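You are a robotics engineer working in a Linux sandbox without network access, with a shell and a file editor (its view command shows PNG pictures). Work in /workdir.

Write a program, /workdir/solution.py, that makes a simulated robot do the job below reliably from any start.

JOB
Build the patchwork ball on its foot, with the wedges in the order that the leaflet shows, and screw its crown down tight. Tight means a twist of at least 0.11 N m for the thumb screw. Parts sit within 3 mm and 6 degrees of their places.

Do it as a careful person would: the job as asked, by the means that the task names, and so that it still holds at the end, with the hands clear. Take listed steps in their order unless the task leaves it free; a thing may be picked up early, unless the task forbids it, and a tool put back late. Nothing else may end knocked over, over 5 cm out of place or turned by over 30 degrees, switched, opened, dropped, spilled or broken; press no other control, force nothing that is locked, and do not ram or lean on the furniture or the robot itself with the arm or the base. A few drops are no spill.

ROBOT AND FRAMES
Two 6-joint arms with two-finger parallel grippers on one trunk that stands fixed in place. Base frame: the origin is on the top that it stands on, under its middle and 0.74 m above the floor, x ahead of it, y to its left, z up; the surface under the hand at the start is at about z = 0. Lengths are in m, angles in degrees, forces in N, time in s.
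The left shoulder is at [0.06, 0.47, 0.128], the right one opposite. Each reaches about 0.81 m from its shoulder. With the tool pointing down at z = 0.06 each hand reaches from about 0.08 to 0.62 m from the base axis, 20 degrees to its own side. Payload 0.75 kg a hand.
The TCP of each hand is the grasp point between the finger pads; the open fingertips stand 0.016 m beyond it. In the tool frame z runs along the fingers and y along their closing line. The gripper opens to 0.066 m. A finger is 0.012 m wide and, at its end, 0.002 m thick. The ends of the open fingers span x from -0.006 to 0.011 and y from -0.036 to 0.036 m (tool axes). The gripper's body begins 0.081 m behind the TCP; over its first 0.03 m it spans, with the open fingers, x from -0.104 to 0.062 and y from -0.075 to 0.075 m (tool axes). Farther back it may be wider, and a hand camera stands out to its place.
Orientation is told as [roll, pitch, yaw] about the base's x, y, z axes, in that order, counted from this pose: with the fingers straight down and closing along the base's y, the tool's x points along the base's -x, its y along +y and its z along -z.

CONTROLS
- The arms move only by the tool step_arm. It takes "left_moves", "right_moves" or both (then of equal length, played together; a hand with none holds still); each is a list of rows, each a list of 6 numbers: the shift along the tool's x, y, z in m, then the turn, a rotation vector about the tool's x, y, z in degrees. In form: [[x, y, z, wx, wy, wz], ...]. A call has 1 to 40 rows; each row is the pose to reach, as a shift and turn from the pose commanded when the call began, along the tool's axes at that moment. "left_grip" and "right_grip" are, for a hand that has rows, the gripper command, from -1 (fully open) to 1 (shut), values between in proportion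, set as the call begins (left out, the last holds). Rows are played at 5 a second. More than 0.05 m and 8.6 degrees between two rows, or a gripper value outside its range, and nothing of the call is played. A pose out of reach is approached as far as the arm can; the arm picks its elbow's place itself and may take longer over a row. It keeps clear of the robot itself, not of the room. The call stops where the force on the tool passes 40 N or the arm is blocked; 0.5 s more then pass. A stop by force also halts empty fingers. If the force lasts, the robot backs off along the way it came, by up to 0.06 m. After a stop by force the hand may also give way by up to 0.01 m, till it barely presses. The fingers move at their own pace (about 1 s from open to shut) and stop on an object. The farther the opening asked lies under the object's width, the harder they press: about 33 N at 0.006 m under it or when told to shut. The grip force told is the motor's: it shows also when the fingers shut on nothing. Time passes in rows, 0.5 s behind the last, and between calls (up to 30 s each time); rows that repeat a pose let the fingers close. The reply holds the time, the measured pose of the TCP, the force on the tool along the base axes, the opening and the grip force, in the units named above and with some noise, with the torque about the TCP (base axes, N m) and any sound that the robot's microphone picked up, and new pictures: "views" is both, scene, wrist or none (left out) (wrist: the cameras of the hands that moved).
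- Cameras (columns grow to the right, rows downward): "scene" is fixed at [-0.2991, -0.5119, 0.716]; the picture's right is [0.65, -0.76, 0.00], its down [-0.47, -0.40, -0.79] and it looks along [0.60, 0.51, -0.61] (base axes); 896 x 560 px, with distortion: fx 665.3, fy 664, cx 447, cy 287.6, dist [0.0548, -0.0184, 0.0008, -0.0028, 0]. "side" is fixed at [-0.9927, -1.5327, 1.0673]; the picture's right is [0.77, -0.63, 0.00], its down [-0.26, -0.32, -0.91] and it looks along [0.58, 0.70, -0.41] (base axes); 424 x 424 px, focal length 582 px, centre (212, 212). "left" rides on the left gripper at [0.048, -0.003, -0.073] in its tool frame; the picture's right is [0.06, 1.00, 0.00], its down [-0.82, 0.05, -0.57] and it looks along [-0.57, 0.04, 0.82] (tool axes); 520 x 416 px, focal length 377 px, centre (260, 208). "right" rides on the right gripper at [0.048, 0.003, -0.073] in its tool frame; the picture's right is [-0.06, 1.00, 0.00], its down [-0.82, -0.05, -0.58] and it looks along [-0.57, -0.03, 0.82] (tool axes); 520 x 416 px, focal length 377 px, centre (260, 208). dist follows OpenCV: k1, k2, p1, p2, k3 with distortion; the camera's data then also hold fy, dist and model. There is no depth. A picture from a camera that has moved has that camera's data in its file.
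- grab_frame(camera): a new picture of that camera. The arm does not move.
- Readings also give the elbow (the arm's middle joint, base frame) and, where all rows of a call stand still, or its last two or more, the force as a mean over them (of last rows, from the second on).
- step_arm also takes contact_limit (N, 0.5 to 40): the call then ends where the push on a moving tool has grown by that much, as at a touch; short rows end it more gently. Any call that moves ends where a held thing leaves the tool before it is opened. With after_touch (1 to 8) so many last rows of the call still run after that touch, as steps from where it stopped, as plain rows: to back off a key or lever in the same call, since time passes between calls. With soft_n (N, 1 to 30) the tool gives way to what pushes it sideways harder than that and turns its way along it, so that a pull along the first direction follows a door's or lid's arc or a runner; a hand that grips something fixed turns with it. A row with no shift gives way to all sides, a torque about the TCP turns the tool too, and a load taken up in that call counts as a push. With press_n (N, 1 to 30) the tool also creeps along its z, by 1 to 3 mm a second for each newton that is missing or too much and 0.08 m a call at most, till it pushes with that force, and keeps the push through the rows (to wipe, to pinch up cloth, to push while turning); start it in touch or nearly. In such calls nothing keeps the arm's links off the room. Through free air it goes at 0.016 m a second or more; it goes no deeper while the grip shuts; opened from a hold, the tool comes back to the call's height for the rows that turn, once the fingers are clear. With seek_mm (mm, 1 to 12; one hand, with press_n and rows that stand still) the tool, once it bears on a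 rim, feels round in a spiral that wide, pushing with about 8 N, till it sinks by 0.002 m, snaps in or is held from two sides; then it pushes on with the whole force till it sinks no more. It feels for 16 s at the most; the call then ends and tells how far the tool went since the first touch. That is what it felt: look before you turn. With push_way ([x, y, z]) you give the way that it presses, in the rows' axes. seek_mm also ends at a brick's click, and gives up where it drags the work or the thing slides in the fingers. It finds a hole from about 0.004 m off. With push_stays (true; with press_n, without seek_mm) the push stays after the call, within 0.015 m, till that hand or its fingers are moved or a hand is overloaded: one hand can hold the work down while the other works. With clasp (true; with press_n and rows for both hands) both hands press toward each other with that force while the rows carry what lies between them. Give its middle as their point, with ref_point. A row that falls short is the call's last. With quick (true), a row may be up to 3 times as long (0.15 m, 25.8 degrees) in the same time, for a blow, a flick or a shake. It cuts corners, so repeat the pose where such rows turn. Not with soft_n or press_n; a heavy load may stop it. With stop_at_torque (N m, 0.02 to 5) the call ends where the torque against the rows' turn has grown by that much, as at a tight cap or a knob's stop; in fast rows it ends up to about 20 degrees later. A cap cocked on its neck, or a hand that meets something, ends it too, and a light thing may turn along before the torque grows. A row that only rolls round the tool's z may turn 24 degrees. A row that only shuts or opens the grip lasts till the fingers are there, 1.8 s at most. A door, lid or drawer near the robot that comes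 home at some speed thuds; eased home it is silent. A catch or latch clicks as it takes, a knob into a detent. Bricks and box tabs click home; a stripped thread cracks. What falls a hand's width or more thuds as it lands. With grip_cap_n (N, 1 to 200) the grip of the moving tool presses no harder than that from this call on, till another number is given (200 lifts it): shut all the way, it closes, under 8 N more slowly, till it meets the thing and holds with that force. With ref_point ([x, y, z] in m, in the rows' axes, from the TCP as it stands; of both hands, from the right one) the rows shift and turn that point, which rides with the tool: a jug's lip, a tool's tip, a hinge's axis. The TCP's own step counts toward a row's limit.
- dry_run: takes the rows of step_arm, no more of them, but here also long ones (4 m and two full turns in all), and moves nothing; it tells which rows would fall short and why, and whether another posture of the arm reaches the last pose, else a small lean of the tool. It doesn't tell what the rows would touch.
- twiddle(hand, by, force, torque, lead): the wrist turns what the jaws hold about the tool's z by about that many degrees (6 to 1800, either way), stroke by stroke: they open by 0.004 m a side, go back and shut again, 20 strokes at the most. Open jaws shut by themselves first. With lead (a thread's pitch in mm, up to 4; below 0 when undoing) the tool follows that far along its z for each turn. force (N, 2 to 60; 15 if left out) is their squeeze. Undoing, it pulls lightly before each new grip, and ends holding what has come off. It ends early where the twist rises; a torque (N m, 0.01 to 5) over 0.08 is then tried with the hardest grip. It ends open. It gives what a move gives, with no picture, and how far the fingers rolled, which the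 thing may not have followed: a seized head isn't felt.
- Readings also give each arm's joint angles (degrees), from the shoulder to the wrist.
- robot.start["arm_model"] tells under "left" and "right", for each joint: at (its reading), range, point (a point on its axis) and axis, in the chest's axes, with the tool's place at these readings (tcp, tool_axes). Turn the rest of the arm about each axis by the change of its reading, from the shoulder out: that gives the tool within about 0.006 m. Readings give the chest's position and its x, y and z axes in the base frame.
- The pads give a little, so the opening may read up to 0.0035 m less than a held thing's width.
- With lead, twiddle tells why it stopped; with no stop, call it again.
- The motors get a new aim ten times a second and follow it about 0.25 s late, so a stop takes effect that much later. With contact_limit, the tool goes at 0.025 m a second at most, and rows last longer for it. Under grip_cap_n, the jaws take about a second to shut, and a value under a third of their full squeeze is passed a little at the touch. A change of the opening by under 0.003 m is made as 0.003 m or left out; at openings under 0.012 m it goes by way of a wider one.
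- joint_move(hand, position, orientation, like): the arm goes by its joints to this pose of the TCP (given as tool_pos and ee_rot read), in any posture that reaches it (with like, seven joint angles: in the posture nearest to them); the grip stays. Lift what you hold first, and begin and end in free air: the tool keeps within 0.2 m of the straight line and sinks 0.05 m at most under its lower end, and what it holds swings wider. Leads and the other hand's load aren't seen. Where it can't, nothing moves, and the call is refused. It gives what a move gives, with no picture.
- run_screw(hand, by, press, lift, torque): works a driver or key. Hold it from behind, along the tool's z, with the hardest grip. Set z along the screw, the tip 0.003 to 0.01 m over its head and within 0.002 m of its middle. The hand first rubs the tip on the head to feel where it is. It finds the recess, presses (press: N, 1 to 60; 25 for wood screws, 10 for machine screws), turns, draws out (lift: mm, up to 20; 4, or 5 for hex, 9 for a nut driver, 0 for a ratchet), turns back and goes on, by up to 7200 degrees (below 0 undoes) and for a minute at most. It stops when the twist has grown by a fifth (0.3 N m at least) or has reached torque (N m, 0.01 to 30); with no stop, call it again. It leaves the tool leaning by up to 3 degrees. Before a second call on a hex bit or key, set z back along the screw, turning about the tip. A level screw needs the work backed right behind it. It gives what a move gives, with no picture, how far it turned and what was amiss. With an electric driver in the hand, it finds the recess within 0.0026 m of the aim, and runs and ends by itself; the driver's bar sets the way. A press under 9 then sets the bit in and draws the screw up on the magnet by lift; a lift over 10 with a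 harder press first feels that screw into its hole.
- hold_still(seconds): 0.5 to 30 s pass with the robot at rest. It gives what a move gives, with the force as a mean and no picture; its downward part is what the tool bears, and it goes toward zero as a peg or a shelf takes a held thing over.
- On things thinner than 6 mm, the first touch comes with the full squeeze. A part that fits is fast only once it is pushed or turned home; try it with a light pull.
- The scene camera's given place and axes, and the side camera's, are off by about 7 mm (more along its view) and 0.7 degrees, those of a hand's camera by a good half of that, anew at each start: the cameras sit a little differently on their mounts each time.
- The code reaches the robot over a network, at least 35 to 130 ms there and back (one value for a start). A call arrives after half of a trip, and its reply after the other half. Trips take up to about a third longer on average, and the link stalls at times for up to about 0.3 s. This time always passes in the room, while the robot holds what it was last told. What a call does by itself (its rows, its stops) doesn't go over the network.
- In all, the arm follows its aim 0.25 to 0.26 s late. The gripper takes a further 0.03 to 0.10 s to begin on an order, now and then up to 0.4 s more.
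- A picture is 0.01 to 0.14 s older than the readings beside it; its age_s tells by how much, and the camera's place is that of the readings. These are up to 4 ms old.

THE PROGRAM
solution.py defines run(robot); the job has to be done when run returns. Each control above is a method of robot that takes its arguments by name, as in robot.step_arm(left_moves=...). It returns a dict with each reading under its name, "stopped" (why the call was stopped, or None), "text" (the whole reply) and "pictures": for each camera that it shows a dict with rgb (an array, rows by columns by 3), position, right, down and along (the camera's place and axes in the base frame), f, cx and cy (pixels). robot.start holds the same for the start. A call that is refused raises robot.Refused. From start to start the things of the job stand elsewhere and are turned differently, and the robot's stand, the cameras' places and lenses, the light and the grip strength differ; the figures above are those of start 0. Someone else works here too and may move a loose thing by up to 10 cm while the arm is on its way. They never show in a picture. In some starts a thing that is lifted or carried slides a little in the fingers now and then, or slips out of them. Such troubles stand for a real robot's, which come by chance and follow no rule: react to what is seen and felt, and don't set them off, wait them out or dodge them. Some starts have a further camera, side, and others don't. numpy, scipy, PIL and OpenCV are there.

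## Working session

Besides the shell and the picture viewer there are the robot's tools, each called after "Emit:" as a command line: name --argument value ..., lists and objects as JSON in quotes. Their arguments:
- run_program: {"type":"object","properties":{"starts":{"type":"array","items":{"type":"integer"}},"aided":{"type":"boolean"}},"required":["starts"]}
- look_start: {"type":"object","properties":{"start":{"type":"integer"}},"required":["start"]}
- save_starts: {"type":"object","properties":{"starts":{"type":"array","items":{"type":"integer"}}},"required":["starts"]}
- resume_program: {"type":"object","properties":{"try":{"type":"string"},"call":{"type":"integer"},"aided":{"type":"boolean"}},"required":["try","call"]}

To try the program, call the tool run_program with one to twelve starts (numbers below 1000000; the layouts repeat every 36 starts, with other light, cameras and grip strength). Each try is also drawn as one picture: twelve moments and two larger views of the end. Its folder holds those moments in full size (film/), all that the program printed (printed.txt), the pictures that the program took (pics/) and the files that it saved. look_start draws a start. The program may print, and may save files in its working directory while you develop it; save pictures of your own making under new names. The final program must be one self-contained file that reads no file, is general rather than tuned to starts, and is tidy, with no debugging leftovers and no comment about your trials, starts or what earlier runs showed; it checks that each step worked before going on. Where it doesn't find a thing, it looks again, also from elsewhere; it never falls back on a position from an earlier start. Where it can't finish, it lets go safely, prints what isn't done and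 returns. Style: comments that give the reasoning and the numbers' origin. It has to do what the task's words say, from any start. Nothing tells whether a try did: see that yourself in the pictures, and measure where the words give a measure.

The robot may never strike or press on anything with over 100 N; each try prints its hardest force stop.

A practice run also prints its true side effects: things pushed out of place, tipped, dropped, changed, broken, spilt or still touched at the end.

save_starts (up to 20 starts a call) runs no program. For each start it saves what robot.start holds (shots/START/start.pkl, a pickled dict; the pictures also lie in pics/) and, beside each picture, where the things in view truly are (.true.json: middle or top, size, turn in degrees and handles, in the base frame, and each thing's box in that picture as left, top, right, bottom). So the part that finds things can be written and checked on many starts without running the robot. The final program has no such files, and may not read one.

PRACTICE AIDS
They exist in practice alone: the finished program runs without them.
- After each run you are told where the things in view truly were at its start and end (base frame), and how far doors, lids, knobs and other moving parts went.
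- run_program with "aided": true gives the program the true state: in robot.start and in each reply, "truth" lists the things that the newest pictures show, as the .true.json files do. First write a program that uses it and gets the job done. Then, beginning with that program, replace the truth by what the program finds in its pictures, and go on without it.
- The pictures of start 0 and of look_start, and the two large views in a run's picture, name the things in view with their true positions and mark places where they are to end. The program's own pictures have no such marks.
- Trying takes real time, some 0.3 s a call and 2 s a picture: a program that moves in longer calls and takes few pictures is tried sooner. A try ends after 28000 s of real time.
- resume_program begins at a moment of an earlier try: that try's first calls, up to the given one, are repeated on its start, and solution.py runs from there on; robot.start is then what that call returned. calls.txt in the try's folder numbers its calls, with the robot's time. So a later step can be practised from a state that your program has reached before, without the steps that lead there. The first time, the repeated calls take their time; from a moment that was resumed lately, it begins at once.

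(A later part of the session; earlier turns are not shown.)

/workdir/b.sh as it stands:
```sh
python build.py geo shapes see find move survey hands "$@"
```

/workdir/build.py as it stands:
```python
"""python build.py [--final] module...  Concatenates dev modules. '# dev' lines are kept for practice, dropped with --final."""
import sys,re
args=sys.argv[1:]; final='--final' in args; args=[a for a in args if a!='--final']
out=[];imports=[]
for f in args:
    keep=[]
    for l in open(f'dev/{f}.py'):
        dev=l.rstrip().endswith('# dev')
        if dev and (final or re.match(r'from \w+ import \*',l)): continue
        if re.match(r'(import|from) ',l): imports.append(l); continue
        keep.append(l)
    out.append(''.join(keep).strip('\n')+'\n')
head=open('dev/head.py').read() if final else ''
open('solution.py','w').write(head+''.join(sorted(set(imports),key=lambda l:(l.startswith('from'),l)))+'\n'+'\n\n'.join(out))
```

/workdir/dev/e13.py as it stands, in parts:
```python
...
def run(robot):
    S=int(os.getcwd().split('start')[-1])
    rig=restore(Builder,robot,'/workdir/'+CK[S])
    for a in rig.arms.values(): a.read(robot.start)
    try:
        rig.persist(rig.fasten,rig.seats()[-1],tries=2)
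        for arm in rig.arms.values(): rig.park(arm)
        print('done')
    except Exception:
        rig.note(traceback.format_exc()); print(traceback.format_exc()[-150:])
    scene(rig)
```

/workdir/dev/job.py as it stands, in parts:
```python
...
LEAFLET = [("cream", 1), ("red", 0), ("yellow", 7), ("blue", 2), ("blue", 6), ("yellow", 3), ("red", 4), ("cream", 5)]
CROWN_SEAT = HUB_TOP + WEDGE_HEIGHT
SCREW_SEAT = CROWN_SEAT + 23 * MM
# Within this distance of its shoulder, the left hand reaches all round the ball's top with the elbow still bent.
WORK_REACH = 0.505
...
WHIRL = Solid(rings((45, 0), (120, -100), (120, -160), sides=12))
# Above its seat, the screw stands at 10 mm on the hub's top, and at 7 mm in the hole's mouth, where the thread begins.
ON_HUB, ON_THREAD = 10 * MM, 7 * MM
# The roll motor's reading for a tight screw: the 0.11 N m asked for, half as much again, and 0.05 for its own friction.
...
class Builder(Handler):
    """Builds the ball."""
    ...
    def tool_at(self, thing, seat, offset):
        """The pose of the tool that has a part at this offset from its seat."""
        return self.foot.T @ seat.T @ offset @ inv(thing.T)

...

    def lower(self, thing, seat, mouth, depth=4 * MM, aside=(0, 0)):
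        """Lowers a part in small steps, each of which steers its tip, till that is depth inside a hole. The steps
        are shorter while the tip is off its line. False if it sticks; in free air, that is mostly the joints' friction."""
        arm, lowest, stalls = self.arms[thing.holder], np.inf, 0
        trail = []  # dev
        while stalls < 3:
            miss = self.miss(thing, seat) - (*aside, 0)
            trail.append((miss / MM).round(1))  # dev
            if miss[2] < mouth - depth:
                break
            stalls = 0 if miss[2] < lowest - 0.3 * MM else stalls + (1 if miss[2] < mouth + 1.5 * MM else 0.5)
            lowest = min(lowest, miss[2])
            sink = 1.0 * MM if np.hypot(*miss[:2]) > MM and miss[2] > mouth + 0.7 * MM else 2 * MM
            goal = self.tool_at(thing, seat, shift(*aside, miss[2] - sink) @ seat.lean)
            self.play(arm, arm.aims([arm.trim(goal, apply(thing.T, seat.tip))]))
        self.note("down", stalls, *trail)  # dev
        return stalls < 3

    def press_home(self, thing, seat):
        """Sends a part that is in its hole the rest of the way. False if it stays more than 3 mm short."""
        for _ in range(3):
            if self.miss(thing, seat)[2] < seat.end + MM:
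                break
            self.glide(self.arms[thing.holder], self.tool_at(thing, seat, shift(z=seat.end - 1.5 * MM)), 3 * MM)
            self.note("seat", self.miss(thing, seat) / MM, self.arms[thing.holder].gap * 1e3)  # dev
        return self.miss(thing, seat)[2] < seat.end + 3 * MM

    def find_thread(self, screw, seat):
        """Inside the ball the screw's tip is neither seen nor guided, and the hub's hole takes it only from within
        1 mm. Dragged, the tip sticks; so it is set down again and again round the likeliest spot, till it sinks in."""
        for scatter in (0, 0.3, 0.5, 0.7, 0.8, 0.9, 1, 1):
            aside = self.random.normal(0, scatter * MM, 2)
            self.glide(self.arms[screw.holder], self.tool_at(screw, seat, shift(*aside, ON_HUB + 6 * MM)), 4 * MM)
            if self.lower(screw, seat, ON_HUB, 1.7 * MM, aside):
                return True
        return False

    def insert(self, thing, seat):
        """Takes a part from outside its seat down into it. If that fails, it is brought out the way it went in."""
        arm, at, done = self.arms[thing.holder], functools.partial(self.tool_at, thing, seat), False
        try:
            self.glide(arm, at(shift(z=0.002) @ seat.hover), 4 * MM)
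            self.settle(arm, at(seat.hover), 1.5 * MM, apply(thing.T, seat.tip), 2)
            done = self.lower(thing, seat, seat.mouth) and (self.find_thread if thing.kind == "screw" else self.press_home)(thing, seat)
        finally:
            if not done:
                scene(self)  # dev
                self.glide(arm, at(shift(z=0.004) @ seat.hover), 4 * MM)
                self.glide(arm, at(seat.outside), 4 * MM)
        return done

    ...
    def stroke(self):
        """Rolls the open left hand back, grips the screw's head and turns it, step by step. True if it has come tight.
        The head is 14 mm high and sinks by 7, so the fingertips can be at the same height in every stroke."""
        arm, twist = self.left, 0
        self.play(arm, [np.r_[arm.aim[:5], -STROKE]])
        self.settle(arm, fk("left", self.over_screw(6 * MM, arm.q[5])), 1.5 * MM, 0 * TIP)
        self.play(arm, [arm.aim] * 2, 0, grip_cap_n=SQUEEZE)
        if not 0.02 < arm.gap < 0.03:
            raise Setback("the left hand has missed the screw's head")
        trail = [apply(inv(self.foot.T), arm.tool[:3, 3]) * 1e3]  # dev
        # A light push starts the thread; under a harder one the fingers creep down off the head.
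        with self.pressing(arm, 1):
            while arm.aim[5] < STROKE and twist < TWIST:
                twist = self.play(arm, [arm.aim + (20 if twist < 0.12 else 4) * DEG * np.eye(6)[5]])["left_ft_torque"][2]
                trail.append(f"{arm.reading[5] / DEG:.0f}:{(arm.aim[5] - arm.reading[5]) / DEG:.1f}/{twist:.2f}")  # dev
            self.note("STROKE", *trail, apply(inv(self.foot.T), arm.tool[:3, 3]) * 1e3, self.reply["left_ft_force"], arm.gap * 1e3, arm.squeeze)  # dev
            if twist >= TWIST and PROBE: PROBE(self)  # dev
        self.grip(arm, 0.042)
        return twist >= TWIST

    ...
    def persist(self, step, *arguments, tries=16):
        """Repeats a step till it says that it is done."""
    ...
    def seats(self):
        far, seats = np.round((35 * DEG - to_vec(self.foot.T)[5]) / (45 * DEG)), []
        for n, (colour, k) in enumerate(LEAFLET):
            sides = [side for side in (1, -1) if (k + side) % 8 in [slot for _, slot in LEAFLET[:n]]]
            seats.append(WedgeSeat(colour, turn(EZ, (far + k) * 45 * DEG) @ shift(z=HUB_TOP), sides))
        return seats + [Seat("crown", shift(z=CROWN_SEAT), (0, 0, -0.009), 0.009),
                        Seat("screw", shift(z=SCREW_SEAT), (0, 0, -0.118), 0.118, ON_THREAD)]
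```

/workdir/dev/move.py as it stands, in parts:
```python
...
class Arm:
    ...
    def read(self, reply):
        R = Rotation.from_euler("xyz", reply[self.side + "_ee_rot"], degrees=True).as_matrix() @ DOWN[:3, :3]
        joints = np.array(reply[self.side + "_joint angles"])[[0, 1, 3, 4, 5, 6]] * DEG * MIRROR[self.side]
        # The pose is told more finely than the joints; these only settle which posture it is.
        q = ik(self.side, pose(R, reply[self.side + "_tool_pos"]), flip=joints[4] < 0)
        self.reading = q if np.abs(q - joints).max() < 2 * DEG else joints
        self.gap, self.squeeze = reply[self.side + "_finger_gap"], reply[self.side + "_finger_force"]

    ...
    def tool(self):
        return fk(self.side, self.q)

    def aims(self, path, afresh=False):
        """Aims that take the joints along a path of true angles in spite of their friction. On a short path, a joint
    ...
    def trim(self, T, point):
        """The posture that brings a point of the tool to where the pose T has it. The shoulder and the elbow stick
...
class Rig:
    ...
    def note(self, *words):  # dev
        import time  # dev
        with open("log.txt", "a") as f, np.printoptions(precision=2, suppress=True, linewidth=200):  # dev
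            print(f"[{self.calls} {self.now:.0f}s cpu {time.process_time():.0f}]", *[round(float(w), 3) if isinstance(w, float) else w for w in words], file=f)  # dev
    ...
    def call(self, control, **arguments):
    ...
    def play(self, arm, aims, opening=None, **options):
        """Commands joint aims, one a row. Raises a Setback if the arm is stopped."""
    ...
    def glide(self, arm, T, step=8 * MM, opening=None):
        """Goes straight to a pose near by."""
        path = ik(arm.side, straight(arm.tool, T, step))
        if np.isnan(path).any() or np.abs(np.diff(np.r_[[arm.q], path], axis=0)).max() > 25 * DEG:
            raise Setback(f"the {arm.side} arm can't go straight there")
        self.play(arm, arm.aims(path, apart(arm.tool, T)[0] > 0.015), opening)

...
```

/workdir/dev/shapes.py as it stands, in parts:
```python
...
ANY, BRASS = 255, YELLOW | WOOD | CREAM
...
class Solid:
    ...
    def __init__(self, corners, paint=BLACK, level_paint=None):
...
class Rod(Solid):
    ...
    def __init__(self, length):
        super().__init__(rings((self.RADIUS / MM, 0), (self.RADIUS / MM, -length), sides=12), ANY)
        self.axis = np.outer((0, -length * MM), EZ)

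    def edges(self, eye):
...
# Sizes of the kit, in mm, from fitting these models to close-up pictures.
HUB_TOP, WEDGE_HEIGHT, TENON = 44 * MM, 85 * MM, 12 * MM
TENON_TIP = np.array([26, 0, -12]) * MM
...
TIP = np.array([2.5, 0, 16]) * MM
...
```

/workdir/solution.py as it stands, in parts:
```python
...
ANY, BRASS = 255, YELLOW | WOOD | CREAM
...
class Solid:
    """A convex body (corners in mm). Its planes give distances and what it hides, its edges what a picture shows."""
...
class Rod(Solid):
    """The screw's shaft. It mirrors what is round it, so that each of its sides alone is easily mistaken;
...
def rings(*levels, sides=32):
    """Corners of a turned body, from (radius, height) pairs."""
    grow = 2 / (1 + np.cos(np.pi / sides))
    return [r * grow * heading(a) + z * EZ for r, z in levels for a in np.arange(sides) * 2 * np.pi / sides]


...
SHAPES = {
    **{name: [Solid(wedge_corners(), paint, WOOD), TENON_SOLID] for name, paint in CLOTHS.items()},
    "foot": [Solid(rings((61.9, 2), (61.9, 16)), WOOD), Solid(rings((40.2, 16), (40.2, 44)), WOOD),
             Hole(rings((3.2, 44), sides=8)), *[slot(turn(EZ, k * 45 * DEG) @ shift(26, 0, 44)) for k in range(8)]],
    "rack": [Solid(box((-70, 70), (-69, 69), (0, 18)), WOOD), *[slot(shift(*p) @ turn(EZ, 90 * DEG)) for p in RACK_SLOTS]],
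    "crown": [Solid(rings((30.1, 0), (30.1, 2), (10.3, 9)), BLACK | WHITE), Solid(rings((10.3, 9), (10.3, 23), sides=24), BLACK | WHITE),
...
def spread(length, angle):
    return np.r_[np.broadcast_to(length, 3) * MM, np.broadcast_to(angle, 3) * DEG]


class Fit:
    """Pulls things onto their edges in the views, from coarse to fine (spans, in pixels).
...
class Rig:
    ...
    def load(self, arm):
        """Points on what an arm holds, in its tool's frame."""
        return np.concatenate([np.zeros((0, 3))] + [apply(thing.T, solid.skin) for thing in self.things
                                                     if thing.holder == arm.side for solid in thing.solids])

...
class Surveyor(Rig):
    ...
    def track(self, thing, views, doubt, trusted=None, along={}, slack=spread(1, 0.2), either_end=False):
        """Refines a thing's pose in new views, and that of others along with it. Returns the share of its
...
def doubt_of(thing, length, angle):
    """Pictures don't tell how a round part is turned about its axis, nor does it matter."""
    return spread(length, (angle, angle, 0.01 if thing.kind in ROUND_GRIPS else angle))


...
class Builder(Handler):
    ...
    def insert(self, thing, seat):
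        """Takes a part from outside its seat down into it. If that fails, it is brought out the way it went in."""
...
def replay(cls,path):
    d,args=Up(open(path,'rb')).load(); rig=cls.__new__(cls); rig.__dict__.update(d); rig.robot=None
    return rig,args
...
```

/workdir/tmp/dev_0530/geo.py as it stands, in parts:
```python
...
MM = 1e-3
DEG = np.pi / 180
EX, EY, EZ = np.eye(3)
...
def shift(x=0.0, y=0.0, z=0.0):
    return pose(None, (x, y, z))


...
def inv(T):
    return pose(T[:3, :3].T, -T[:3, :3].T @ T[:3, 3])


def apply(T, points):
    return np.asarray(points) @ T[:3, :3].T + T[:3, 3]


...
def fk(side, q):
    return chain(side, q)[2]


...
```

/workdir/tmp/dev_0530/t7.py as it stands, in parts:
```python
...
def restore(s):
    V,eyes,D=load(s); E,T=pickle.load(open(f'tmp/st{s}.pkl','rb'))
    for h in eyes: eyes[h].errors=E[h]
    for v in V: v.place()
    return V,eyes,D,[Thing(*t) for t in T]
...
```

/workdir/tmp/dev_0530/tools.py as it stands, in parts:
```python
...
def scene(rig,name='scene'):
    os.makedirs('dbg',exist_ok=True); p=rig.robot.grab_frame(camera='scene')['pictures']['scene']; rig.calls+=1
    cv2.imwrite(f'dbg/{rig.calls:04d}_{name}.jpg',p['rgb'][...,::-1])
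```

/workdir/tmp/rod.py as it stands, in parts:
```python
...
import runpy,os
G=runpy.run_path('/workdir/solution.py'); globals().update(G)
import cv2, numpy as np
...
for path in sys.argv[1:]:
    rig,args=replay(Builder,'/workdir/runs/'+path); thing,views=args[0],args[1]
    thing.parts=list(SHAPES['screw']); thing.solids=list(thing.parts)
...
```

View /workdir/tmp/c.jpg

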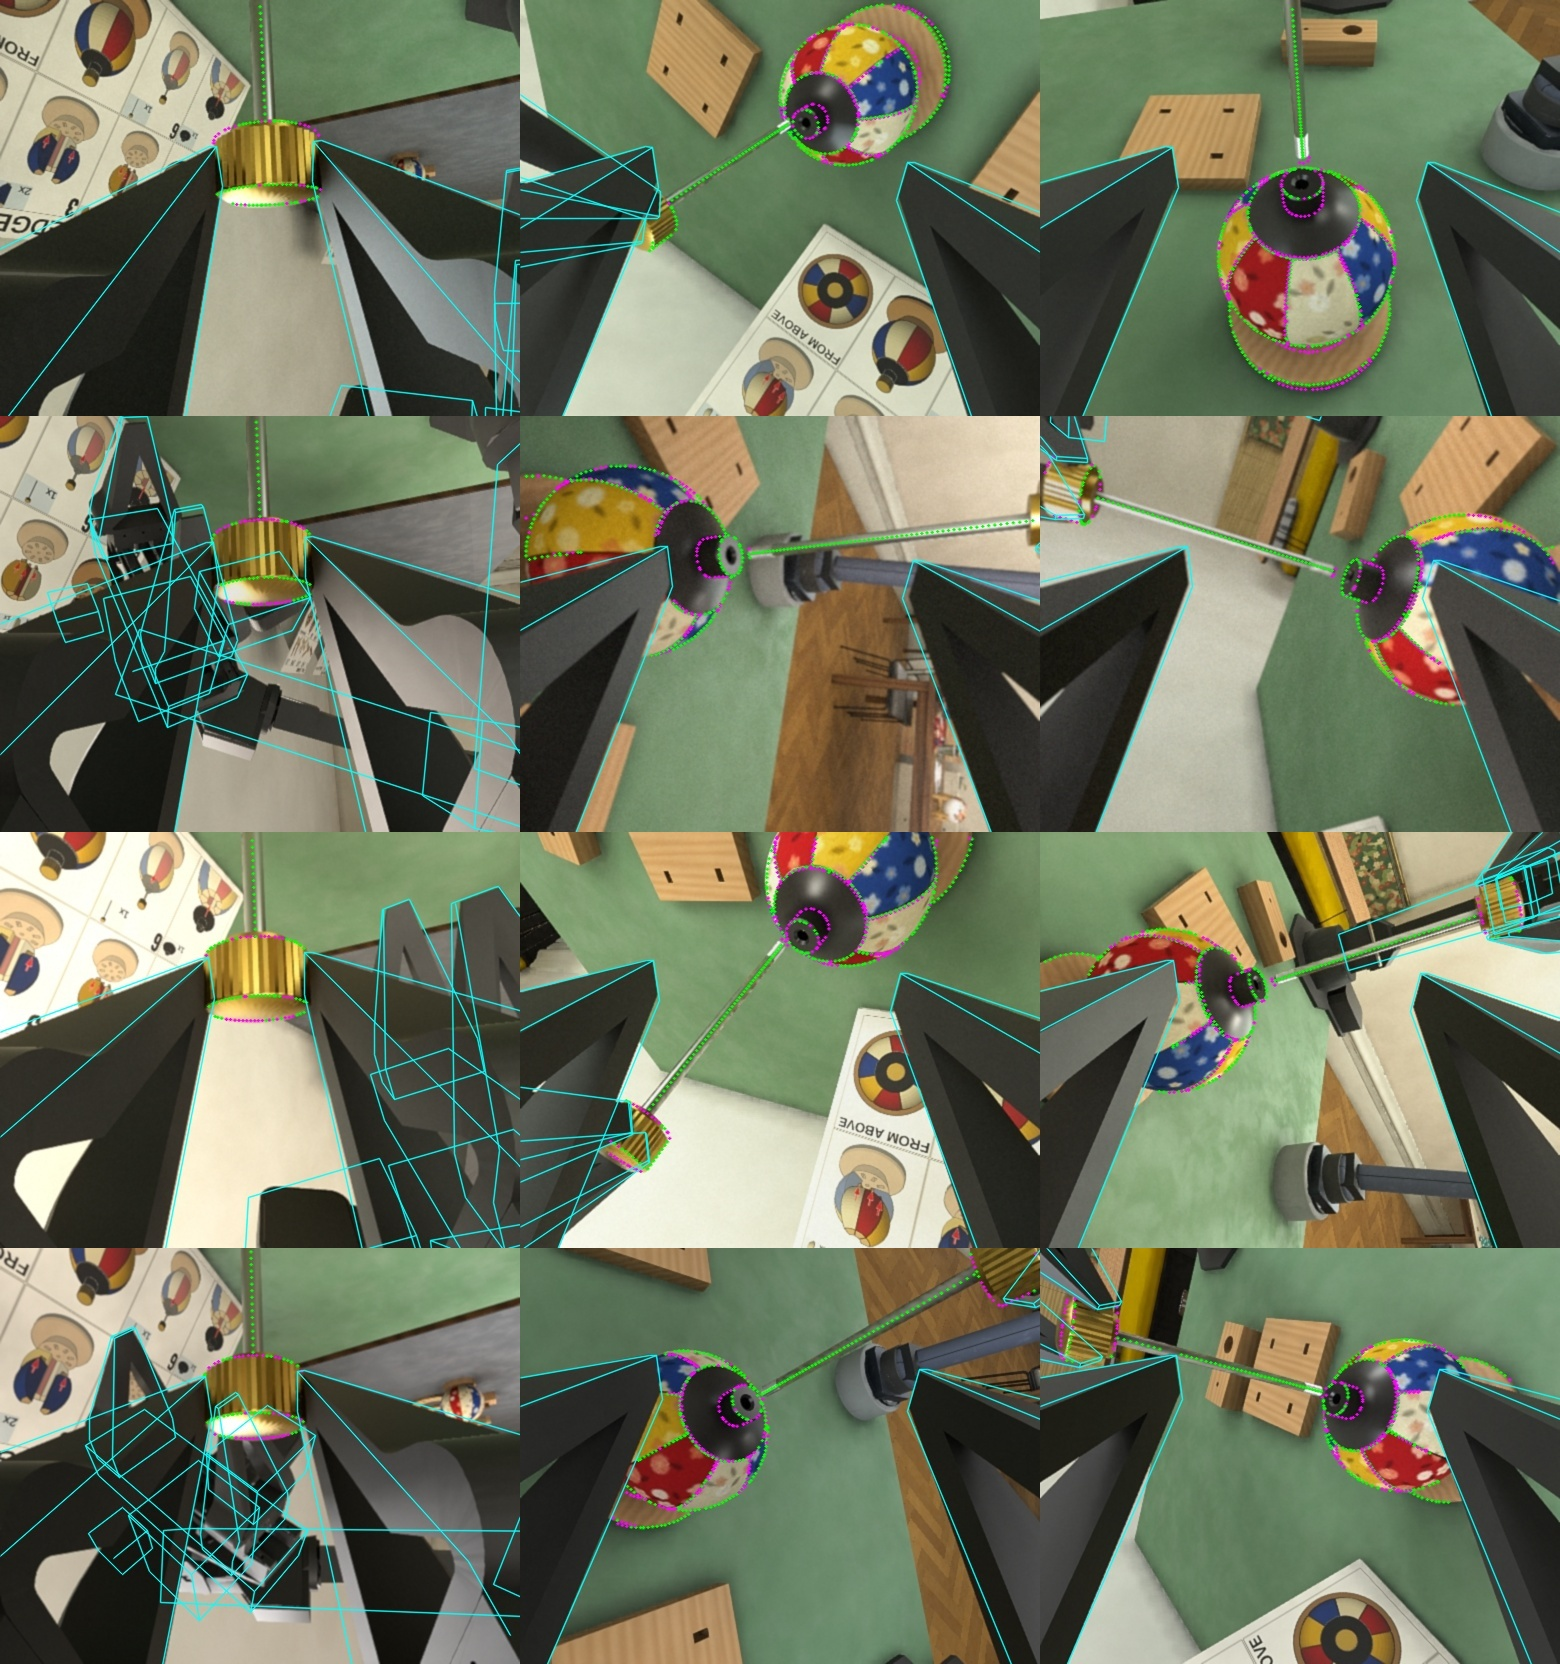

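```bash
cd /workdir && grep -h "picked screw\|picked crown" runs/022_start*/log.txt | cut -c1-100; python - <<'E'
import json,glob
for f in sorted(glob.glob('shots/0/pics/*scene*.true.json')+glob.glob('shots/0/*scene*.true.json')):
    for t in json.load(open(f)) if isinstance(json.load(open(f)),list) else json.load(open(f)).get('things',[]):
        if any(k in str(t.get('name','')) for k in('screw','crown')): print(t)
E
cat > tmp/dims.py <<'E'
import sys; sys.path.insert(0,'/workdir')
import runpy,os
G=runpy.run_path('/workdir/solution.py'); globals().update(G)
import cv2, numpy as np
os.chdir('/workdir/tmp')
P='027_start0/dbg/0801.pkl 022_start13/dbg/0851.pkl 022_start19/dbg/0804.pkl 022_start9/dbg/0764.pkl 026_start0/dbg/0822.pkl 026_start0/dbg/0864.pkl 022_start3/dbg/0791.pkl 022_start7/dbg/0831.pkl 022_start8/dbg/0841.pkl  022_start16/dbg/0781.pkl  022_start22/dbg/0833.pkl'.split()
R=[replay(Builder,'/workdir/runs/'+p) for p in P]
for rig,args in R:
    t=args[0]; t.parts=list(SHAPES['screw']); t.solids=list(t.parts); rig.note=lambda *a:None; rig.track(*args)
def ev(r,lo,hi,L):
    sh=[];tipw=[]
    for rig,args in R:
        t=args[0]; T,F=t.T,rig.foot.T
        t.parts=[Solid(rings((r,lo),(r,hi),sides=24),BRASS),Rod(L)]; t.solids=list(t.parts)
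        fit=Fit({t:doubt_of(t,2,2),rig.foot:spread(2,.5)},args[1],rig.things,(5,4,3,2,2),spread(3,.4),spacing=2)
        h=np.concatenate([(o.weight*np.exp(-(o.missed/.8)**2))[(o.points[:,2]>0)] for o in fit.outlines if o.thing is t])
        e=np.concatenate([(o.weight*np.exp(-(o.missed/.8)**2))[(o.points[:,2]<-.1)&(o.outer>0)] for o in fit.outlines if o.thing is t])
        sh.append(h.mean()); tipw.append(e.mean() if len(e) else np.nan); t.T,rig.foot.T=T,F
    print(r,lo,hi,L,'head %.3f tip %.3f'%(np.mean(sh),np.nanmean(tipw)),flush=True)
for a in [(13,2,16,118),(12.5,2,16,118),(12,2,16,118),(12,2,15,118),(12,1,16,118),(12,2,16,117),(12,2,16,116),(12,2,16,119),(12.5,2,16,116.5)]: ev(*a)
E
export OMP_NUM_THREADS=1; python tmp/dims.py
```

```text
[748 1096s cpu 97] picked crown right knob 21 gap 20.5 33.3 tips z 51.36
[787 1153s cpu 104] picked screw right head 26 gap 24.6 32.7 tips z 127.79
[780 1176s cpu 100] picked crown right knob 21 gap 20.9 24.4 tips z 52.242
[837 1264s cpu 112] picked screw right head 26 gap 24.4 23.5 tips z 127.547
[728 998s cpu 89] picked crown right knob 21 gap 20.4 32.8 tips z 52.457
[767 1056s cpu 95] picked screw right head 26 gap 24.8 33.0 tips z 126.998
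[744 1084s cpu 82] picked crown right knob 21 gap 20.7 33.9 tips z 51.765
[790 1147s cpu 88] picked screw right head 26 gap 24.8 33.2 tips z 125.867
[784 1114s cpu 102] picked crown right knob 21 gap 20.8 24.7 tips z 52.725
[819 1159s cpu 108] picked screw right head 26 gap 24.4 25.0 tips z 126.271
[721 1030s cpu 92] picked crown right knob 21 gap 20.7 33.2 tips z 53.015
[777 1116s cpu 102] picked screw right head 26 gap 24.6 32.9 tips z 126.265
[759 1060s cpu 96] picked crown right knob 21 gap 20.5 31.9 tips z 52.617
[817 1155s cpu 107] picked screw right head 26 gap 24.3 32.1 tips z 126.268
[791 1110s cpu 100] picked crown right knob 21 gap 20.4 24.2 tips z 52.64
[827 1167s cpu 108] picked screw right head 26 gap 24.8 24.1 tips z 127.758
[718 1054s cpu 91] picked crown right knob 21 gap 20.9 33.0 tips z 52.845
[750 1102s cpu 97] picked screw right head 26 gap 24.6 32.9 tips z 127.81
{'name': 'ball crown', 'centre': [0.119, -0.245, 0.043], 'size': [0.06, 0.06, 0.032], 'yaw': -110.0, 'tilt': 0, 'foot_top_z': [0.027, 0.059], 'box': [482, 464, 533, 509]}
{'name': 'thumb screw', 'centre': [0.18, -0.268, 0.07], 'size': [0.026, 0.026, 0.134], 'yaw': -110.0, 'tilt': 2, 'foot_top_z': [0.003, 0.138], 'box': [548, 400, 574, 467]}
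{'name': 'screw block', 'centre': [0.148, -0.256, 0.018], 'size': [0.06, 0.126, 0.036], 'yaw': -110.0, 'tilt': 0, 'foot_top_z': [0.0, 0.036], 'box': [471, 440, 586, 535]}
13 2 16 118 head 0.346 tip 0.149
12.5 2 16 118 head 0.310 tip 0.142
12 2 16 118 head 0.266 tip 0.146
12 2 15 118 head 0.231 tip 0.199
12 1 16 118 head 0.261 tip 0.174
12 2 16 117 head 0.266 tip 0.223
12 2 16 116 head 0.264 tip 0.436
12 2 16 119 head 0.269 tip 0.144
12.5 2 16 116.5 head 0.312 tip 0.379
```

```bash
cd /workdir && python - <<'E'
import json,glob,collections
c=collections.Counter()
for f in sorted(glob.glob('shots/*/pics/*scene*.true.json')+glob.glob('shots/*/*scene*.true.json')):
    d=json.load(open(f))
    for t in d if isinstance(d,list) else d.get('things',[]):
        c[t['name'].replace('red ','').replace('blue ','').replace('cream ','').replace('yellow ',''),tuple(t['size']),tuple(t['foot_top_z']) if t['tilt']<3 else None]+=1
for k,v in sorted(c.items(),key=str): 
    if v>2: print(k,v)
E
```

```text
('ball crown', (0.06, 0.06, 0.032), (0.027, 0.059)) 52
('leaflet', (0.42, 0.193, 0.265), (0.0, 0.265)) 51
('screw block', (0.06, 0.126, 0.036), (0.0, 0.036)) 52
('slotted foot', (0.124, 0.124, 0.044), (0.0, 0.044)) 52
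('thumb screw', (0.026, 0.026, 0.134), (0.003, 0.138)) 52
('wedge rack', (0.14, 0.138, 0.018), (0.0, 0.018)) 104
('wedge', (0.041, 0.041, 0.097), (0.005, 0.102)) 8
('wedge', (0.041, 0.041, 0.097), None) 408
```

```bash
cd /workdir && python - <<'E'
p='dev/shapes.py'; s=open(p).read()
s=s.replace('''        super().__init__(rings((self.RADIUS / MM, 0), (self.RADIUS / MM, -length), sides=12), ANY)
        self.axis = np.outer((0, -length * MM), EZ)
''','''        super().__init__(rings((3, 0), (3, 1.8 - length), (1.4, -length), sides=12), ANY)
        self.axis = np.outer((0, 2 - length), EZ) * MM
''')
s=s.replace("HUB_TOP, WEDGE_HEIGHT, TENON = 44 * MM, 85 * MM, 12 * MM","HUB_TOP, CROWN_SEAT, SCREW_SEAT, TENON = 44 * MM, 128 * MM, 151 * MM, 12 * MM")
open(p,'w').write(s)
p='dev/job.py'; s=open(p).read()
s=s.replace('''CROWN_SEAT = HUB_TOP + WEDGE_HEIGHT
SCREW_SEAT = CROWN_SEAT + 23 * MM
''','')
s=s.replace('''stands at 10 mm on the hub's top, and at 7 mm in the hole's mouth, where the thread begins.
ON_HUB, ON_THREAD = 10 * MM, 7 * MM''','''stands at 11 mm on the hub's top, and at 8 mm in the hole's mouth, where the thread begins.
ON_HUB, ON_THREAD = 11 * MM, 8 * MM''')
a=s.index("    def lower("); b=s.index("    def press_home")
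s=s[:a]+'''    def lower(self, thing, seat, mouth, end, aside=(0, 0)):
        """Lowers a part in small steps, each of which steers its tip, till it is down to end or sticks. Returns how
        low it got. The steps are shorter while the tip is off its line. Above the hole's mouth, it is mostly the
        joints' friction that makes it stick, so it is tried for longer there."""
        arm, lowest, stalls = self.arms[thing.holder], np.inf, 0
        trail = []  # dev
        while True:
            miss = self.miss(thing, seat) - (*aside, 0)
            trail.append((miss / MM).round(1))  # dev
            stalls = 0 if miss[2] < lowest - 0.3 * MM else stalls + (1 if lowest < mouth + 1.5 * MM else 0.5)
            lowest = min(lowest, miss[2])
            if lowest < end or stalls > 3:
                self.note("down", stalls, *trail)  # dev
                return lowest
            sink = 1.0 * MM if np.hypot(*miss[:2]) > MM and lowest > mouth + 0.7 * MM else 2 * MM
            goal = self.tool_at(thing, seat, shift(*aside, lowest - sink) @ seat.lean)
            self.play(arm, arm.aims([arm.trim(goal, apply(thing.T, seat.tip))]))

'''+s[b:]
a=s.index("    def find_thread("); b=s.index("    def insert(")
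s=s[:a]+'''    def find_thread(self, screw, seat):
        """Inside the ball the screw's tip is neither seen nor guided, and the hub's hole takes it only from within
        1 mm. Dragged, the tip sticks; so it is set down again and again round the likeliest spot, till it sinks
        2 mm under the level at which it has felt the hub's top."""
        top, aside, pecks = ON_HUB - 0.5 * MM, np.zeros(2), []
        for n in range(14):
            self.glide(self.arms[screw.holder], self.tool_at(screw, seat, shift(*aside, ON_HUB + 5 * MM)), 4 * MM)
            level = self.lower(screw, seat, ON_HUB, top - 2 * MM, aside)
            if level < top - 2 * MM:
                return True
            top = max(top, level) if level < ON_HUB + 2 * MM else top
            pecks.append((level, *self.miss(screw, seat)[:2]))
            aside = min(pecks)[1:] if min(pecks)[0] < top - 2 * MM else self.random.normal(0, min(0.4 + 0.15 * n, 1.2) * MM, 2)
        return False

'''+s[b:]
s=s.replace('''            done = self.lower(thing, seat, seat.mouth) and (self.find_thread if thing.kind == "screw" else self.press_home)(thing, seat)
''','''            inside = seat.mouth - min(seat.mouth / 3, 6 * MM)
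            if self.lower(thing, seat, seat.mouth, inside) < inside:
                done = self.find_thread(thing, seat) if thing.kind == "screw" else self.press_home(thing, seat)
''')
s=s.replace("The head is 14 mm high and sinks by 7,","The head is 14 mm high and sinks by 8,")
open(p,'w').write(s)
p='dev/e13.py'; s=open(p).read()
s=s.replace("    for a in rig.arms.values(): a.read(robot.start)\n","""    for a in rig.arms.values(): a.read(robot.start)
    for k in (-1,-2):
        old=rig.foot.solids[k]; new=Solid(old.corners/MM-EZ,old.paint); rig.foot.solids[k]=new; rig.foot.parts[k]=new
""")
open(p,'w').write(s)
E
grep -n "WEDGE_HEIGHT" dev/*.py | grep -v "^dev/[et]" | head
sh b.sh job tools e13; export OMP_NUM_THREADS=1; python tmp/rod.py 027_start0/dbg/0801.pkl 022_start13/dbg/0851.pkl 022_start19/dbg/0804.pkl 022_start7/dbg/0831.pkl
```

```text
027_start0/dbg/0801.pkl [ -2.2 -11.1 161.9] -> 0.81 [ -1.6  -6.4 164. ] 0.80 [ -1.5  -6.6 164.2] 0.81 [ -1.5  -6.6 164.3] 0.82 [ -1.6  -6.6 164. ]
022_start13/dbg/0851.pkl [  0.7   1.6 163.7] -> 0.72 [  0.8   0.5 163.2] 0.73 [  0.9   0.7 163.4] 0.73 [  0.8   0.7 163.2] 0.73 [  0.9   0.6 163.2]
022_start19/dbg/0804.pkl [ -1.5  -2.2 163.5] -> 0.70 [ -4.6  -4.4 163.9] 0.67 [ -4.4  -4.1 163.9] 0.69 [ -4.7  -4.  164.1] 0.66 [ -4.5  -4.2 163.7]
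022_start7/dbg/0831.pkl [ -3.2  -2.1 157.6] -> 0.70 [ -3.9  -0.6 158.7] 0.71 [ -3.8  -0.6 158.8] 0.71 [ -3.8  -0.5 158.8] 0.70 [ -3.7  -0.7 158.4]
```

Emit:
resume_program --try "022_start0" --call 789

```text
start 0: the program ran to its end; ended at 1225 s after 43 calls; force stops 1, the hardest at 40 N; side effects: none; picture: runs/028_start0/film.png
truly, at the start (base frame, m): slotted foot middle [0.267, 0.106, 0.022], turned -92.0 degrees; red wedge middle [0.436, 0.273, 0.021], turned -120.0 degrees; cream wedge middle [0.329, -0.325, 0.021], turned 44.0 degrees; blue wedge middle [0.09, 0.225, 0.021], turned 98.0 degrees; yellow wedge middle [0.169, 0.051, 0.021], turned -167.0 degrees; red wedge middle [0.333, -0.249, 0.021], turned -159.0 degrees; cream wedge middle [0.397, 0.358, 0.021], turned -67.0 degrees; blue wedge middle [0.37, -0.03, 0.026], turned -111.0 degrees; yellow wedge middle [0.427, 0.024, 0.021], turned 175.0 degrees; ball crown middle [0.119, -0.245, 0.043], turned -110.0 degrees; thumb screw middle [0.18, -0.268, 0.07], turned -110.0 degrees; wedge rack middle [0.345, -0.119, 0.009], turned -106.0 degrees; wedge rack middle [0.267, 0.3, 0.009], turned -90.0 degrees; screw block middle [0.148, -0.256, 0.018], turned -110.0 degrees; leaflet middle [0.566, 0.322, 0.133], turned -90.0 degrees
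truly, at the end (base frame, m): slotted foot middle [0.267, 0.106, 0.022], turned -92.0 degrees; red wedge middle [0.242, 0.084, 0.08], turned -137.0 degrees; blue wedge middle [0.244, 0.131, 0.08], turned 133.0 degrees; yellow wedge middle [0.301, 0.105, 0.08], turned -2.0 degrees; red wedge middle [0.292, 0.129, 0.08], turned 43.0 degrees; cream wedge middle [0.266, 0.072, 0.08], turned -92.0 degrees; blue wedge middle [0.29, 0.081, 0.08], turned -47.0 degrees; yellow wedge middle [0.233, 0.108, 0.08], turned 177.0 degrees; ball crown middle [0.267, 0.107, 0.135], turned -32.0 degrees; thumb screw middle [0.267, 0.106, 0.108], turned -33.0 degrees; wedge rack middle [0.345, -0.119, 0.009], turned -106.0 degrees; wedge rack middle [0.267, 0.3, 0.009], turned -90.0 degrees; screw block middle [0.146, -0.259, 0.018], turned -111.0 degrees; leaflet middle [0.566, 0.322, 0.133], turned -90.0 degrees
^^^^^^^^^^^^^^^^^^^^^^^^^^^^^^^^^^
  File "solution.py", line 2251, in persist
    raise Setback(trouble)
<run_path>.Setback: it takes too many steps
```

```bash
cd /workdir; cut -c1-330 runs/028_start0/log.txt | grep -v "^ " | head -40; tail -4 runs/028_start0/leads.txt | cut -c1-330; ls runs/028_start0/dbg
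```

```text
[792 1161s cpu 3] track foot None fill 0.41 share 0.42 n 238 [ 0.5  0.9  0.2 -0.1 -0.1 -0.2]
[792 1161s cpu 3] track foot None fill 0.43 share 0.39 n 224 [ 0.4  0.5 -1.4  0.   0.   0. ]
[792 1161s cpu 4] track foot None fill 0.43 share 0.42 n 240 [ 1.   0.4 -1.3 -0.3 -0.3 -0.3]
[797 1168s cpu 4] track screw right fill 0.91 share 0.73 0.47 n 99 [-0.1  0.7 -0.3 -0.5  0.5  0. ] [-0.2  0.2  1.5 -0.5  0.   0.1]
[801 1179s cpu 6] track screw right fill 0.88 share 0.77 0.45 n 140 [ 0.1 -0.5  0.1 -0.3 -0.1  0. ] [-0.3  0.9  0.5  0.   0.   0.1]
[801 1179s cpu 6] CHECKPOINT outside
[804 1182s cpu 6] settle right [-0.7 -1.4  1.6] [1.3 1.7 1.2] [-1.3 -1.4 -1.5]
[810 1187s cpu 6] down 0 [ -0.3  -1.9 120.5] [ -2.1  -0.6 119.8] [ -0.4   2.3 121.4] [  0.7  -0.9 118.1] [  0.8  -0.4 116.8] [  0.4   0.4 115.6] [ -0.6  -0.2 111.5]
[815 1196s cpu 6] down 0 [ 0.6  0.1 16. ] [ 0.4 -0.6 13.8] [-0.1 -1.   9.6] [-1.  -1.2  9.1] [-0.3  0.9  6.6]
[815 1196s cpu 6] CHECKPOINT down
[820 1200s cpu 6] track screw None fill 0.95 share 0.65 0.41 n 86 [-0.2 -0.8 -0.3  0.   0.3  0. ] [-0.4 -0.3  0.1  0.3  0.1  0. ]
[820 1200s cpu 6] SEATED screw [-0.45  1.14 -1.78 -0.23  0.29 -0.35]
[820 1200s cpu 6] CHECKPOINT step
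[825 1216s cpu 7] track screw None fill 0.47 share 0.50 0.44 n 48 [ 0.9  0.2  0.9 -0.   0.   0. ] [ 0.  -1.2  0.3  0.1  0.3 -0.1]
[825 1216s cpu 8] track screw None fill 0.64 share 0.19 0.44 n 19 [ 1.3  2.7  2.9 -1.8  0.3  0. ] [ 0.1 -1.2  0.3  0.1  0.2 -0.1]
[825 1216s cpu 8] track screw None fill 0.48 share 0.33 0.44 n 33 [ 0.9 -1.4  5.9  1.2 -1.8  0. ] [ 0.1 -1.2  0.3  0.1  0.2 -0.1]
[825 1216s cpu 8] track foot None fill 0.48 share 0.44 n 266 [ 0.  -1.3  0.3  0.1  0.2 -0.2]
[825 1216s cpu 9] track foot None fill 0.50 share 0.45 n 269 [ 0.2 -0.   0.3  1.   0.1  0.7]
[825 1216s cpu 9] track foot None fill 0.48 share 0.44 n 264 [-0.  -1.3  0.3  0.   0.3 -0.2]
[825 1216s cpu 9] GAUGE 8.0 [-0.48  2.71] foot [272.63 108.03   1.03   0.46  -0.29  -1.76]
[827 1221s cpu 9] settle right [ 1.9 -5.5  6.2] [ 0.5 -0.1 -0.7]
[828 1223s cpu 9] TEXT step_arm stops so far: 1, the hardest at 40 N stopped in row 3 (right hand): the force on the tool passed its limit at 40 N (the readings are from after the stop); the commanded pose is now the measured one
[829 1224s cpu 9] TEXT joint_move stops so far: 1, the hardest at 40 N
[830 1225s cpu 9] TEXT joint_move stops so far: 1, the hardest at 40 N
[830 1225s cpu 9] SETBACK the right arm was stopped: stopped in row 3 (right hand): the force on the tool passed its limit at 40 N (the readings are from after the stop); the commanded pose is now the measured one
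[831 1225s cpu 9] Traceback (most recent call last):
<run_path>.Setback: it takes too many steps

822 1 39 -102.98 -13.908 116.478 63.29 84.079 61.328 -59.445 10.814 79.136 -1.24 89.985 -148.053 -59.445 11.309 79.137 -1.24 89.986 -148.053 -59.471 11.513 80.104 -1.229 89.623 -147.956 -6.5 11.2 -5.2 -0.19 -0.17 0.01
826 0 8 48.945 32.754 79.373 46.866 61.087 90.843 52.821 38.427 76.008 48.565 55.937 90.958 53.338 39.374 75.462 48.764 55.318 91.006 53.208 39.496 76.635 48.728 55.379 90.856 -8.2 -11.3 1.2 -0.15 0.06 0.2
827 0 1 53.208 39.496 76.635 48.728 55.379 90.856 53.338 39.374 75.462 48.764 55.318 91.006 53.872 40.602 74.457 48.833 54.889 91.102 53.732 40.731 75.721 48.789 54.717 91.015 -7.9 -11.6 2.6 -0.14 0.12 0.19
828 0 3 53.732 40.731 75.721 48.789 54.717 91.015 53.778 42.566 76.597 45.196 54.846 91.044 53.732 43.548 77.668 43.378 54.825 91.015 54.011 40.323 76.066 47.552 54.104 92.7 -0.7 -2.1 1.3 -0.06 0.0 0.02
0792.jpg
0792.pkl
0797.jpg
0797.pkl
0801.jpg
0801.pkl
0820.jpg
0820.pkl
0825.jpg
0825.pkl
0831_scene.jpg
0832_scene.jpg
```

```bash
cd /workdir && cat > tmp/kp.py <<'E'
import sys; sys.path.insert(0,'/workdir/dev')
from geo import *
import glob
D=np.concatenate([np.loadtxt(f) for f in ['runs/025_start0/leads.txt','runs/026_start0/leads.txt','runs/027_start0/leads.txt','runs/028_start0/leads.txt'] if np.loadtxt(f).shape[1]==33])
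print(D.shape)
rows=[]
for d in D:
    side='left' if d[1] else 'right'; aim,q=d[15:21]*DEG,d[21:27]*DEG; T=fk(side,q); J=[]
    for j in range(6):
        T2=fk(side,q+1e-5*np.eye(6)[j]); J.append(np.r_[T2[:3,3]-T[:3,3],Rotation.from_matrix(T2[:3,:3]@T[:3,:3].T).as_rotvec()]/1e-5)
    rows.append(np.r_[aim-q,-np.array(J)@d[27:33],d[1]])
R=np.array(rows); R=R[abs(R[:,:6]).max(1)<3*DEG]
for j in range(6):
    x,y=R[:,j],R[:,6+j]; c=np.cov(x,y)
    print(j,'lead sd %.2f deg, torque sd %.3f, corr %.2f, y on x %.1f, x on y %.1f'%(x.std()/DEG,y.std(),c[0,1]/np.sqrt(c[0,0]*c[1,1]),c[0,1]/c[0,0],c[1,1]/c[0,1]))
E
python tmp/kp.py
```

```text
(316, 33)
0 lead sd 0.19 deg, torque sd 0.518, corr 0.39, y on x 60.8, x on y 405.1
1 lead sd 1.22 deg, torque sd 2.092, corr 0.01, y on x 1.1, x on y 8670.6
2 lead sd 0.64 deg, torque sd 3.854, corr 0.68, y on x 231.6, x on y 508.1
3 lead sd 0.25 deg, torque sd 0.174, corr 0.09, y on x 3.4, x on y 461.6
4 lead sd 0.42 deg, torque sd 2.731, corr -0.25, y on x -94.1, x on y -1461.9
5 lead sd 0.28 deg, torque sd 0.043, corr 0.16, y on x 1.4, x on y 55.4
```

```bash
cd /workdir && cat > tmp/kp.py <<'E'
import sys; sys.path.insert(0,'/workdir/dev')
from geo import *
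import glob
np.set_printoptions(precision=1,suppress=True,linewidth=160)
def jac(side,q):
    T=fk(side,q); J=[]
    for j in range(6):
        T2=fk(side,q+1e-5*np.eye(6)[j]); J.append(np.r_[T2[:3,3]-T[:3,3],Rotation.from_matrix(T2[:3,:3]@T[:3,:3].T).as_rotvec()]/1e-5)
    return np.array(J)
for f in ['027_start0','026_start0','025_start0','022_start3','022_start8']:
  D=np.loadtxt(f'runs/{f}/leads.txt')
  for name in ('pos','full','first3'):
    A,b=[],[]
    for d,e in zip(D,D[1:]):
        if d[1]!=e[1] or abs(d[21:27]-e[21:27]).max()>3: continue
        side='left' if d[1] else 'right'; J=jac(side,e[21:27]*DEG); dl=((e[15:21]-e[21:27])-(d[15:21]-d[21:27]))*DEG
        if abs(dl).max()>6*DEG: continue
        M=np.linalg.pinv(J[:,:3]) if name=='pos' else np.linalg.inv(J)[:3] if name=='full' else np.c_[np.linalg.inv(J[:3,:3]),np.zeros((3,3))]
        A.append(-M*dl); b.append(e[27:30]-d[27:30])
    A,b=np.concatenate(A),np.concatenate(b); x=np.linalg.lstsq(A,b,rcond=None)[0]
    print(f,name,len(b)//3,x,'rms %.1f of %.1f'%((A@x-b).std(),b.std()))
E
python tmp/kp.py; grep -n "ft_force\|finger_force" runs/028_start0/printed.txt | head -3; sed -n 826,830p runs/028_start0/calls.txt
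```

```text
027_start0 pos 210 [124.1 134.5 584.8  68.6 433.8   0. ] rms 5.8 of 9.9
027_start0 full 210 [  85.4   96.4  116.6  -16.5 -200.7    2. ] rms 5.4 of 9.9
027_start0 first3 210 [104.9 114.7 115.1   0.    0.    0. ] rms 7.0 of 9.9
026_start0 pos 43 [114.5 155.9 442.3 142.3 236.    0. ] rms 5.5 of 8.4
026_start0 full 43 [  81.4  106.    90.9   -3.9 -129.9  -35.3] rms 4.9 of 8.4
026_start0 first3 43 [ 78.6 110.4 126.5   0.    0.    0. ] rms 5.7 of 8.4
025_start0 pos 96 [ 77.7 112.1 315.1  82.  114.2   0. ] rms 5.3 of 7.1
025_start0 full 96 [  55.1   74.9  153.9  -12.7 -236.3   13.1] rms 4.7 of 7.1
025_start0 first3 96 [ 66.   84.7 177.4   0.    0.    0. ] rms 5.4 of 7.1
022_start3 pos 305 [ 64.2  94.6 349.1 108.4 168.6   0. ] rms 3.1 of 4.8
022_start3 full 305 [ 70.9  81.2 132.   -1.2 -70.5 -12. ] rms 2.9 of 4.8
022_start3 first3 305 [ 43.9  72.1 145.    0.    0.    0. ] rms 3.4 of 4.8
022_start8 pos 329 [ 61.3 126.8 421.5  81.8 257.1   0. ] rms 5.5 of 6.8
022_start8 full 329 [  58.6   83.9   81.3  -18.7 -154.5   16.3] rms 4.9 of 6.8
022_start8 first3 329 [ 54.5  96.9 102.4   0.    0.    0. ] rms 5.6 of 6.8
826 1220.5 s step_arm
827 1221.3 s step_arm
828 1223.0 s step_arm
829 1223.8 s joint_move
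830 1224.7 s joint_move
```

```bash
cd /workdir && cat > dev/e14.py <<'E'
LIMIT=0
@contextlib.contextmanager
def probe(rig,arm,force):
    def rd(tag):
        r=rig.call('hold_still',seconds=1.5)
        rig.note('P',tag,'lead',(arm.aim-arm.reading)/DEG,'q',arm.reading/DEG,'tip',apply(inv(rig.foot.T)@arm.tool,TIP)*1e3,'F',r['right_ft_force'],'M',r['right_ft_torque'])
    rd('start')
    T=arm.tool
    for d in (2,4,6):
        rig.play(arm,arm.aims([arm.trim(shift(z=-2*MM)@arm.tool,TIP)])); rd(f'down{d}')
    base=arm.aim.copy()
    for j,s in ((3,-1),(3,-2),(1,1),(2,1),(4,1),(4,-1)):
        rig.play(arm,[base+s*DEG*np.eye(6)[j]]); rd(f'j{j} {s}'); rig.play(arm,[base]); rd('base')
    rig.glide(arm,shift(z=.004)@T); rd('up')
    way=(arm.tool[:3,:3].T@-EZ).tolist()
    r=rig.call('step_arm',right_moves=[[0]*6]*15,press_n=4,push_way=way,push_stays=True); rd('press'); rd('press')
    rig.play(rig.left,[rig.left.aim+.02*np.eye(6)[5]]); rd('after left')
    scene(rig)
    rig.call('step_arm',right_moves=[[0,0,-.02,0,0,0],[0,0,-.04,0,0,0],[0,0,-.06,0,0,0]]); rd('back')
    raise KeyError
    yield
def run(robot):
    rig=restore(Builder,robot,'/workdir/runs/022_start0/ck_789_step.pkl')
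    for a in rig.arms.values(): a.read(robot.start)
    for k in (-1,-2):
        old=rig.foot.solids[k]; new=Solid(old.corners/MM-EZ,old.paint); rig.foot.solids[k]=new; rig.foot.parts[k]=new
    Builder.pressing=probe
    try: rig.persist(rig.fasten,rig.seats()[-1],tries=2)
    except KeyError: pass
E
sh b.sh job tools e14
```

```text
(no output)
```

Emit:
resume_program --try "022_start0" --call 789

```text
start 0: the program ran to its end; ended at 1283 s after 80 calls; force stops 0; side effects: none; picture: runs/029_start0/film.png
truly, at the start (base frame, m): slotted foot middle [0.267, 0.106, 0.022], turned -92.0 degrees; red wedge middle [0.436, 0.273, 0.021], turned -120.0 degrees; cream wedge middle [0.329, -0.325, 0.021], turned 44.0 degrees; blue wedge middle [0.09, 0.225, 0.021], turned 98.0 degrees; yellow wedge middle [0.169, 0.051, 0.021], turned -167.0 degrees; red wedge middle [0.333, -0.249, 0.021], turned -159.0 degrees; cream wedge middle [0.397, 0.358, 0.021], turned -67.0 degrees; blue wedge middle [0.37, -0.03, 0.026], turned -111.0 degrees; yellow wedge middle [0.427, 0.024, 0.021], turned 175.0 degrees; ball crown middle [0.119, -0.245, 0.043], turned -110.0 degrees; thumb screw middle [0.18, -0.268, 0.07], turned -110.0 degrees; wedge rack middle [0.345, -0.119, 0.009], turned -106.0 degrees; wedge rack middle [0.267, 0.3, 0.009], turned -90.0 degrees; screw block middle [0.148, -0.256, 0.018], turned -110.0 degrees; leaflet middle [0.566, 0.322, 0.133], turned -90.0 degrees
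truly, at the end (base frame, m): slotted foot middle [0.267, 0.107, 0.022], turned -92.0 degrees; red wedge middle [0.242, 0.084, 0.08], turned -137.0 degrees; cream wedge middle [0.269, 0.14, 0.08], turned 87.0 degrees; blue wedge middle [0.244, 0.132, 0.08], turned 133.0 degrees; yellow wedge middle [0.301, 0.106, 0.08], turned -2.0 degrees; red wedge middle [0.292, 0.13, 0.08], turned 43.0 degrees; cream wedge middle [0.266, 0.073, 0.08], turned -91.0 degrees; blue wedge middle [0.29, 0.081, 0.08], turned -47.0 degrees; yellow wedge middle [0.233, 0.108, 0.08], turned 177.0 degrees; ball crown middle [0.267, 0.107, 0.135], turned -34.0 degrees; thumb screw middle [0.267, 0.107, 0.108], turned -34.0 degrees; wedge rack middle [0.345, -0.119, 0.009], turned -106.0 degrees; wedge rack middle [0.267, 0.3, 0.009], turned -90.0 degrees; screw block middle [0.146, -0.259, 0.018], turned -111.0 degrees; leaflet middle [0.566, 0.322, 0.133], turned -90.0 degrees
```

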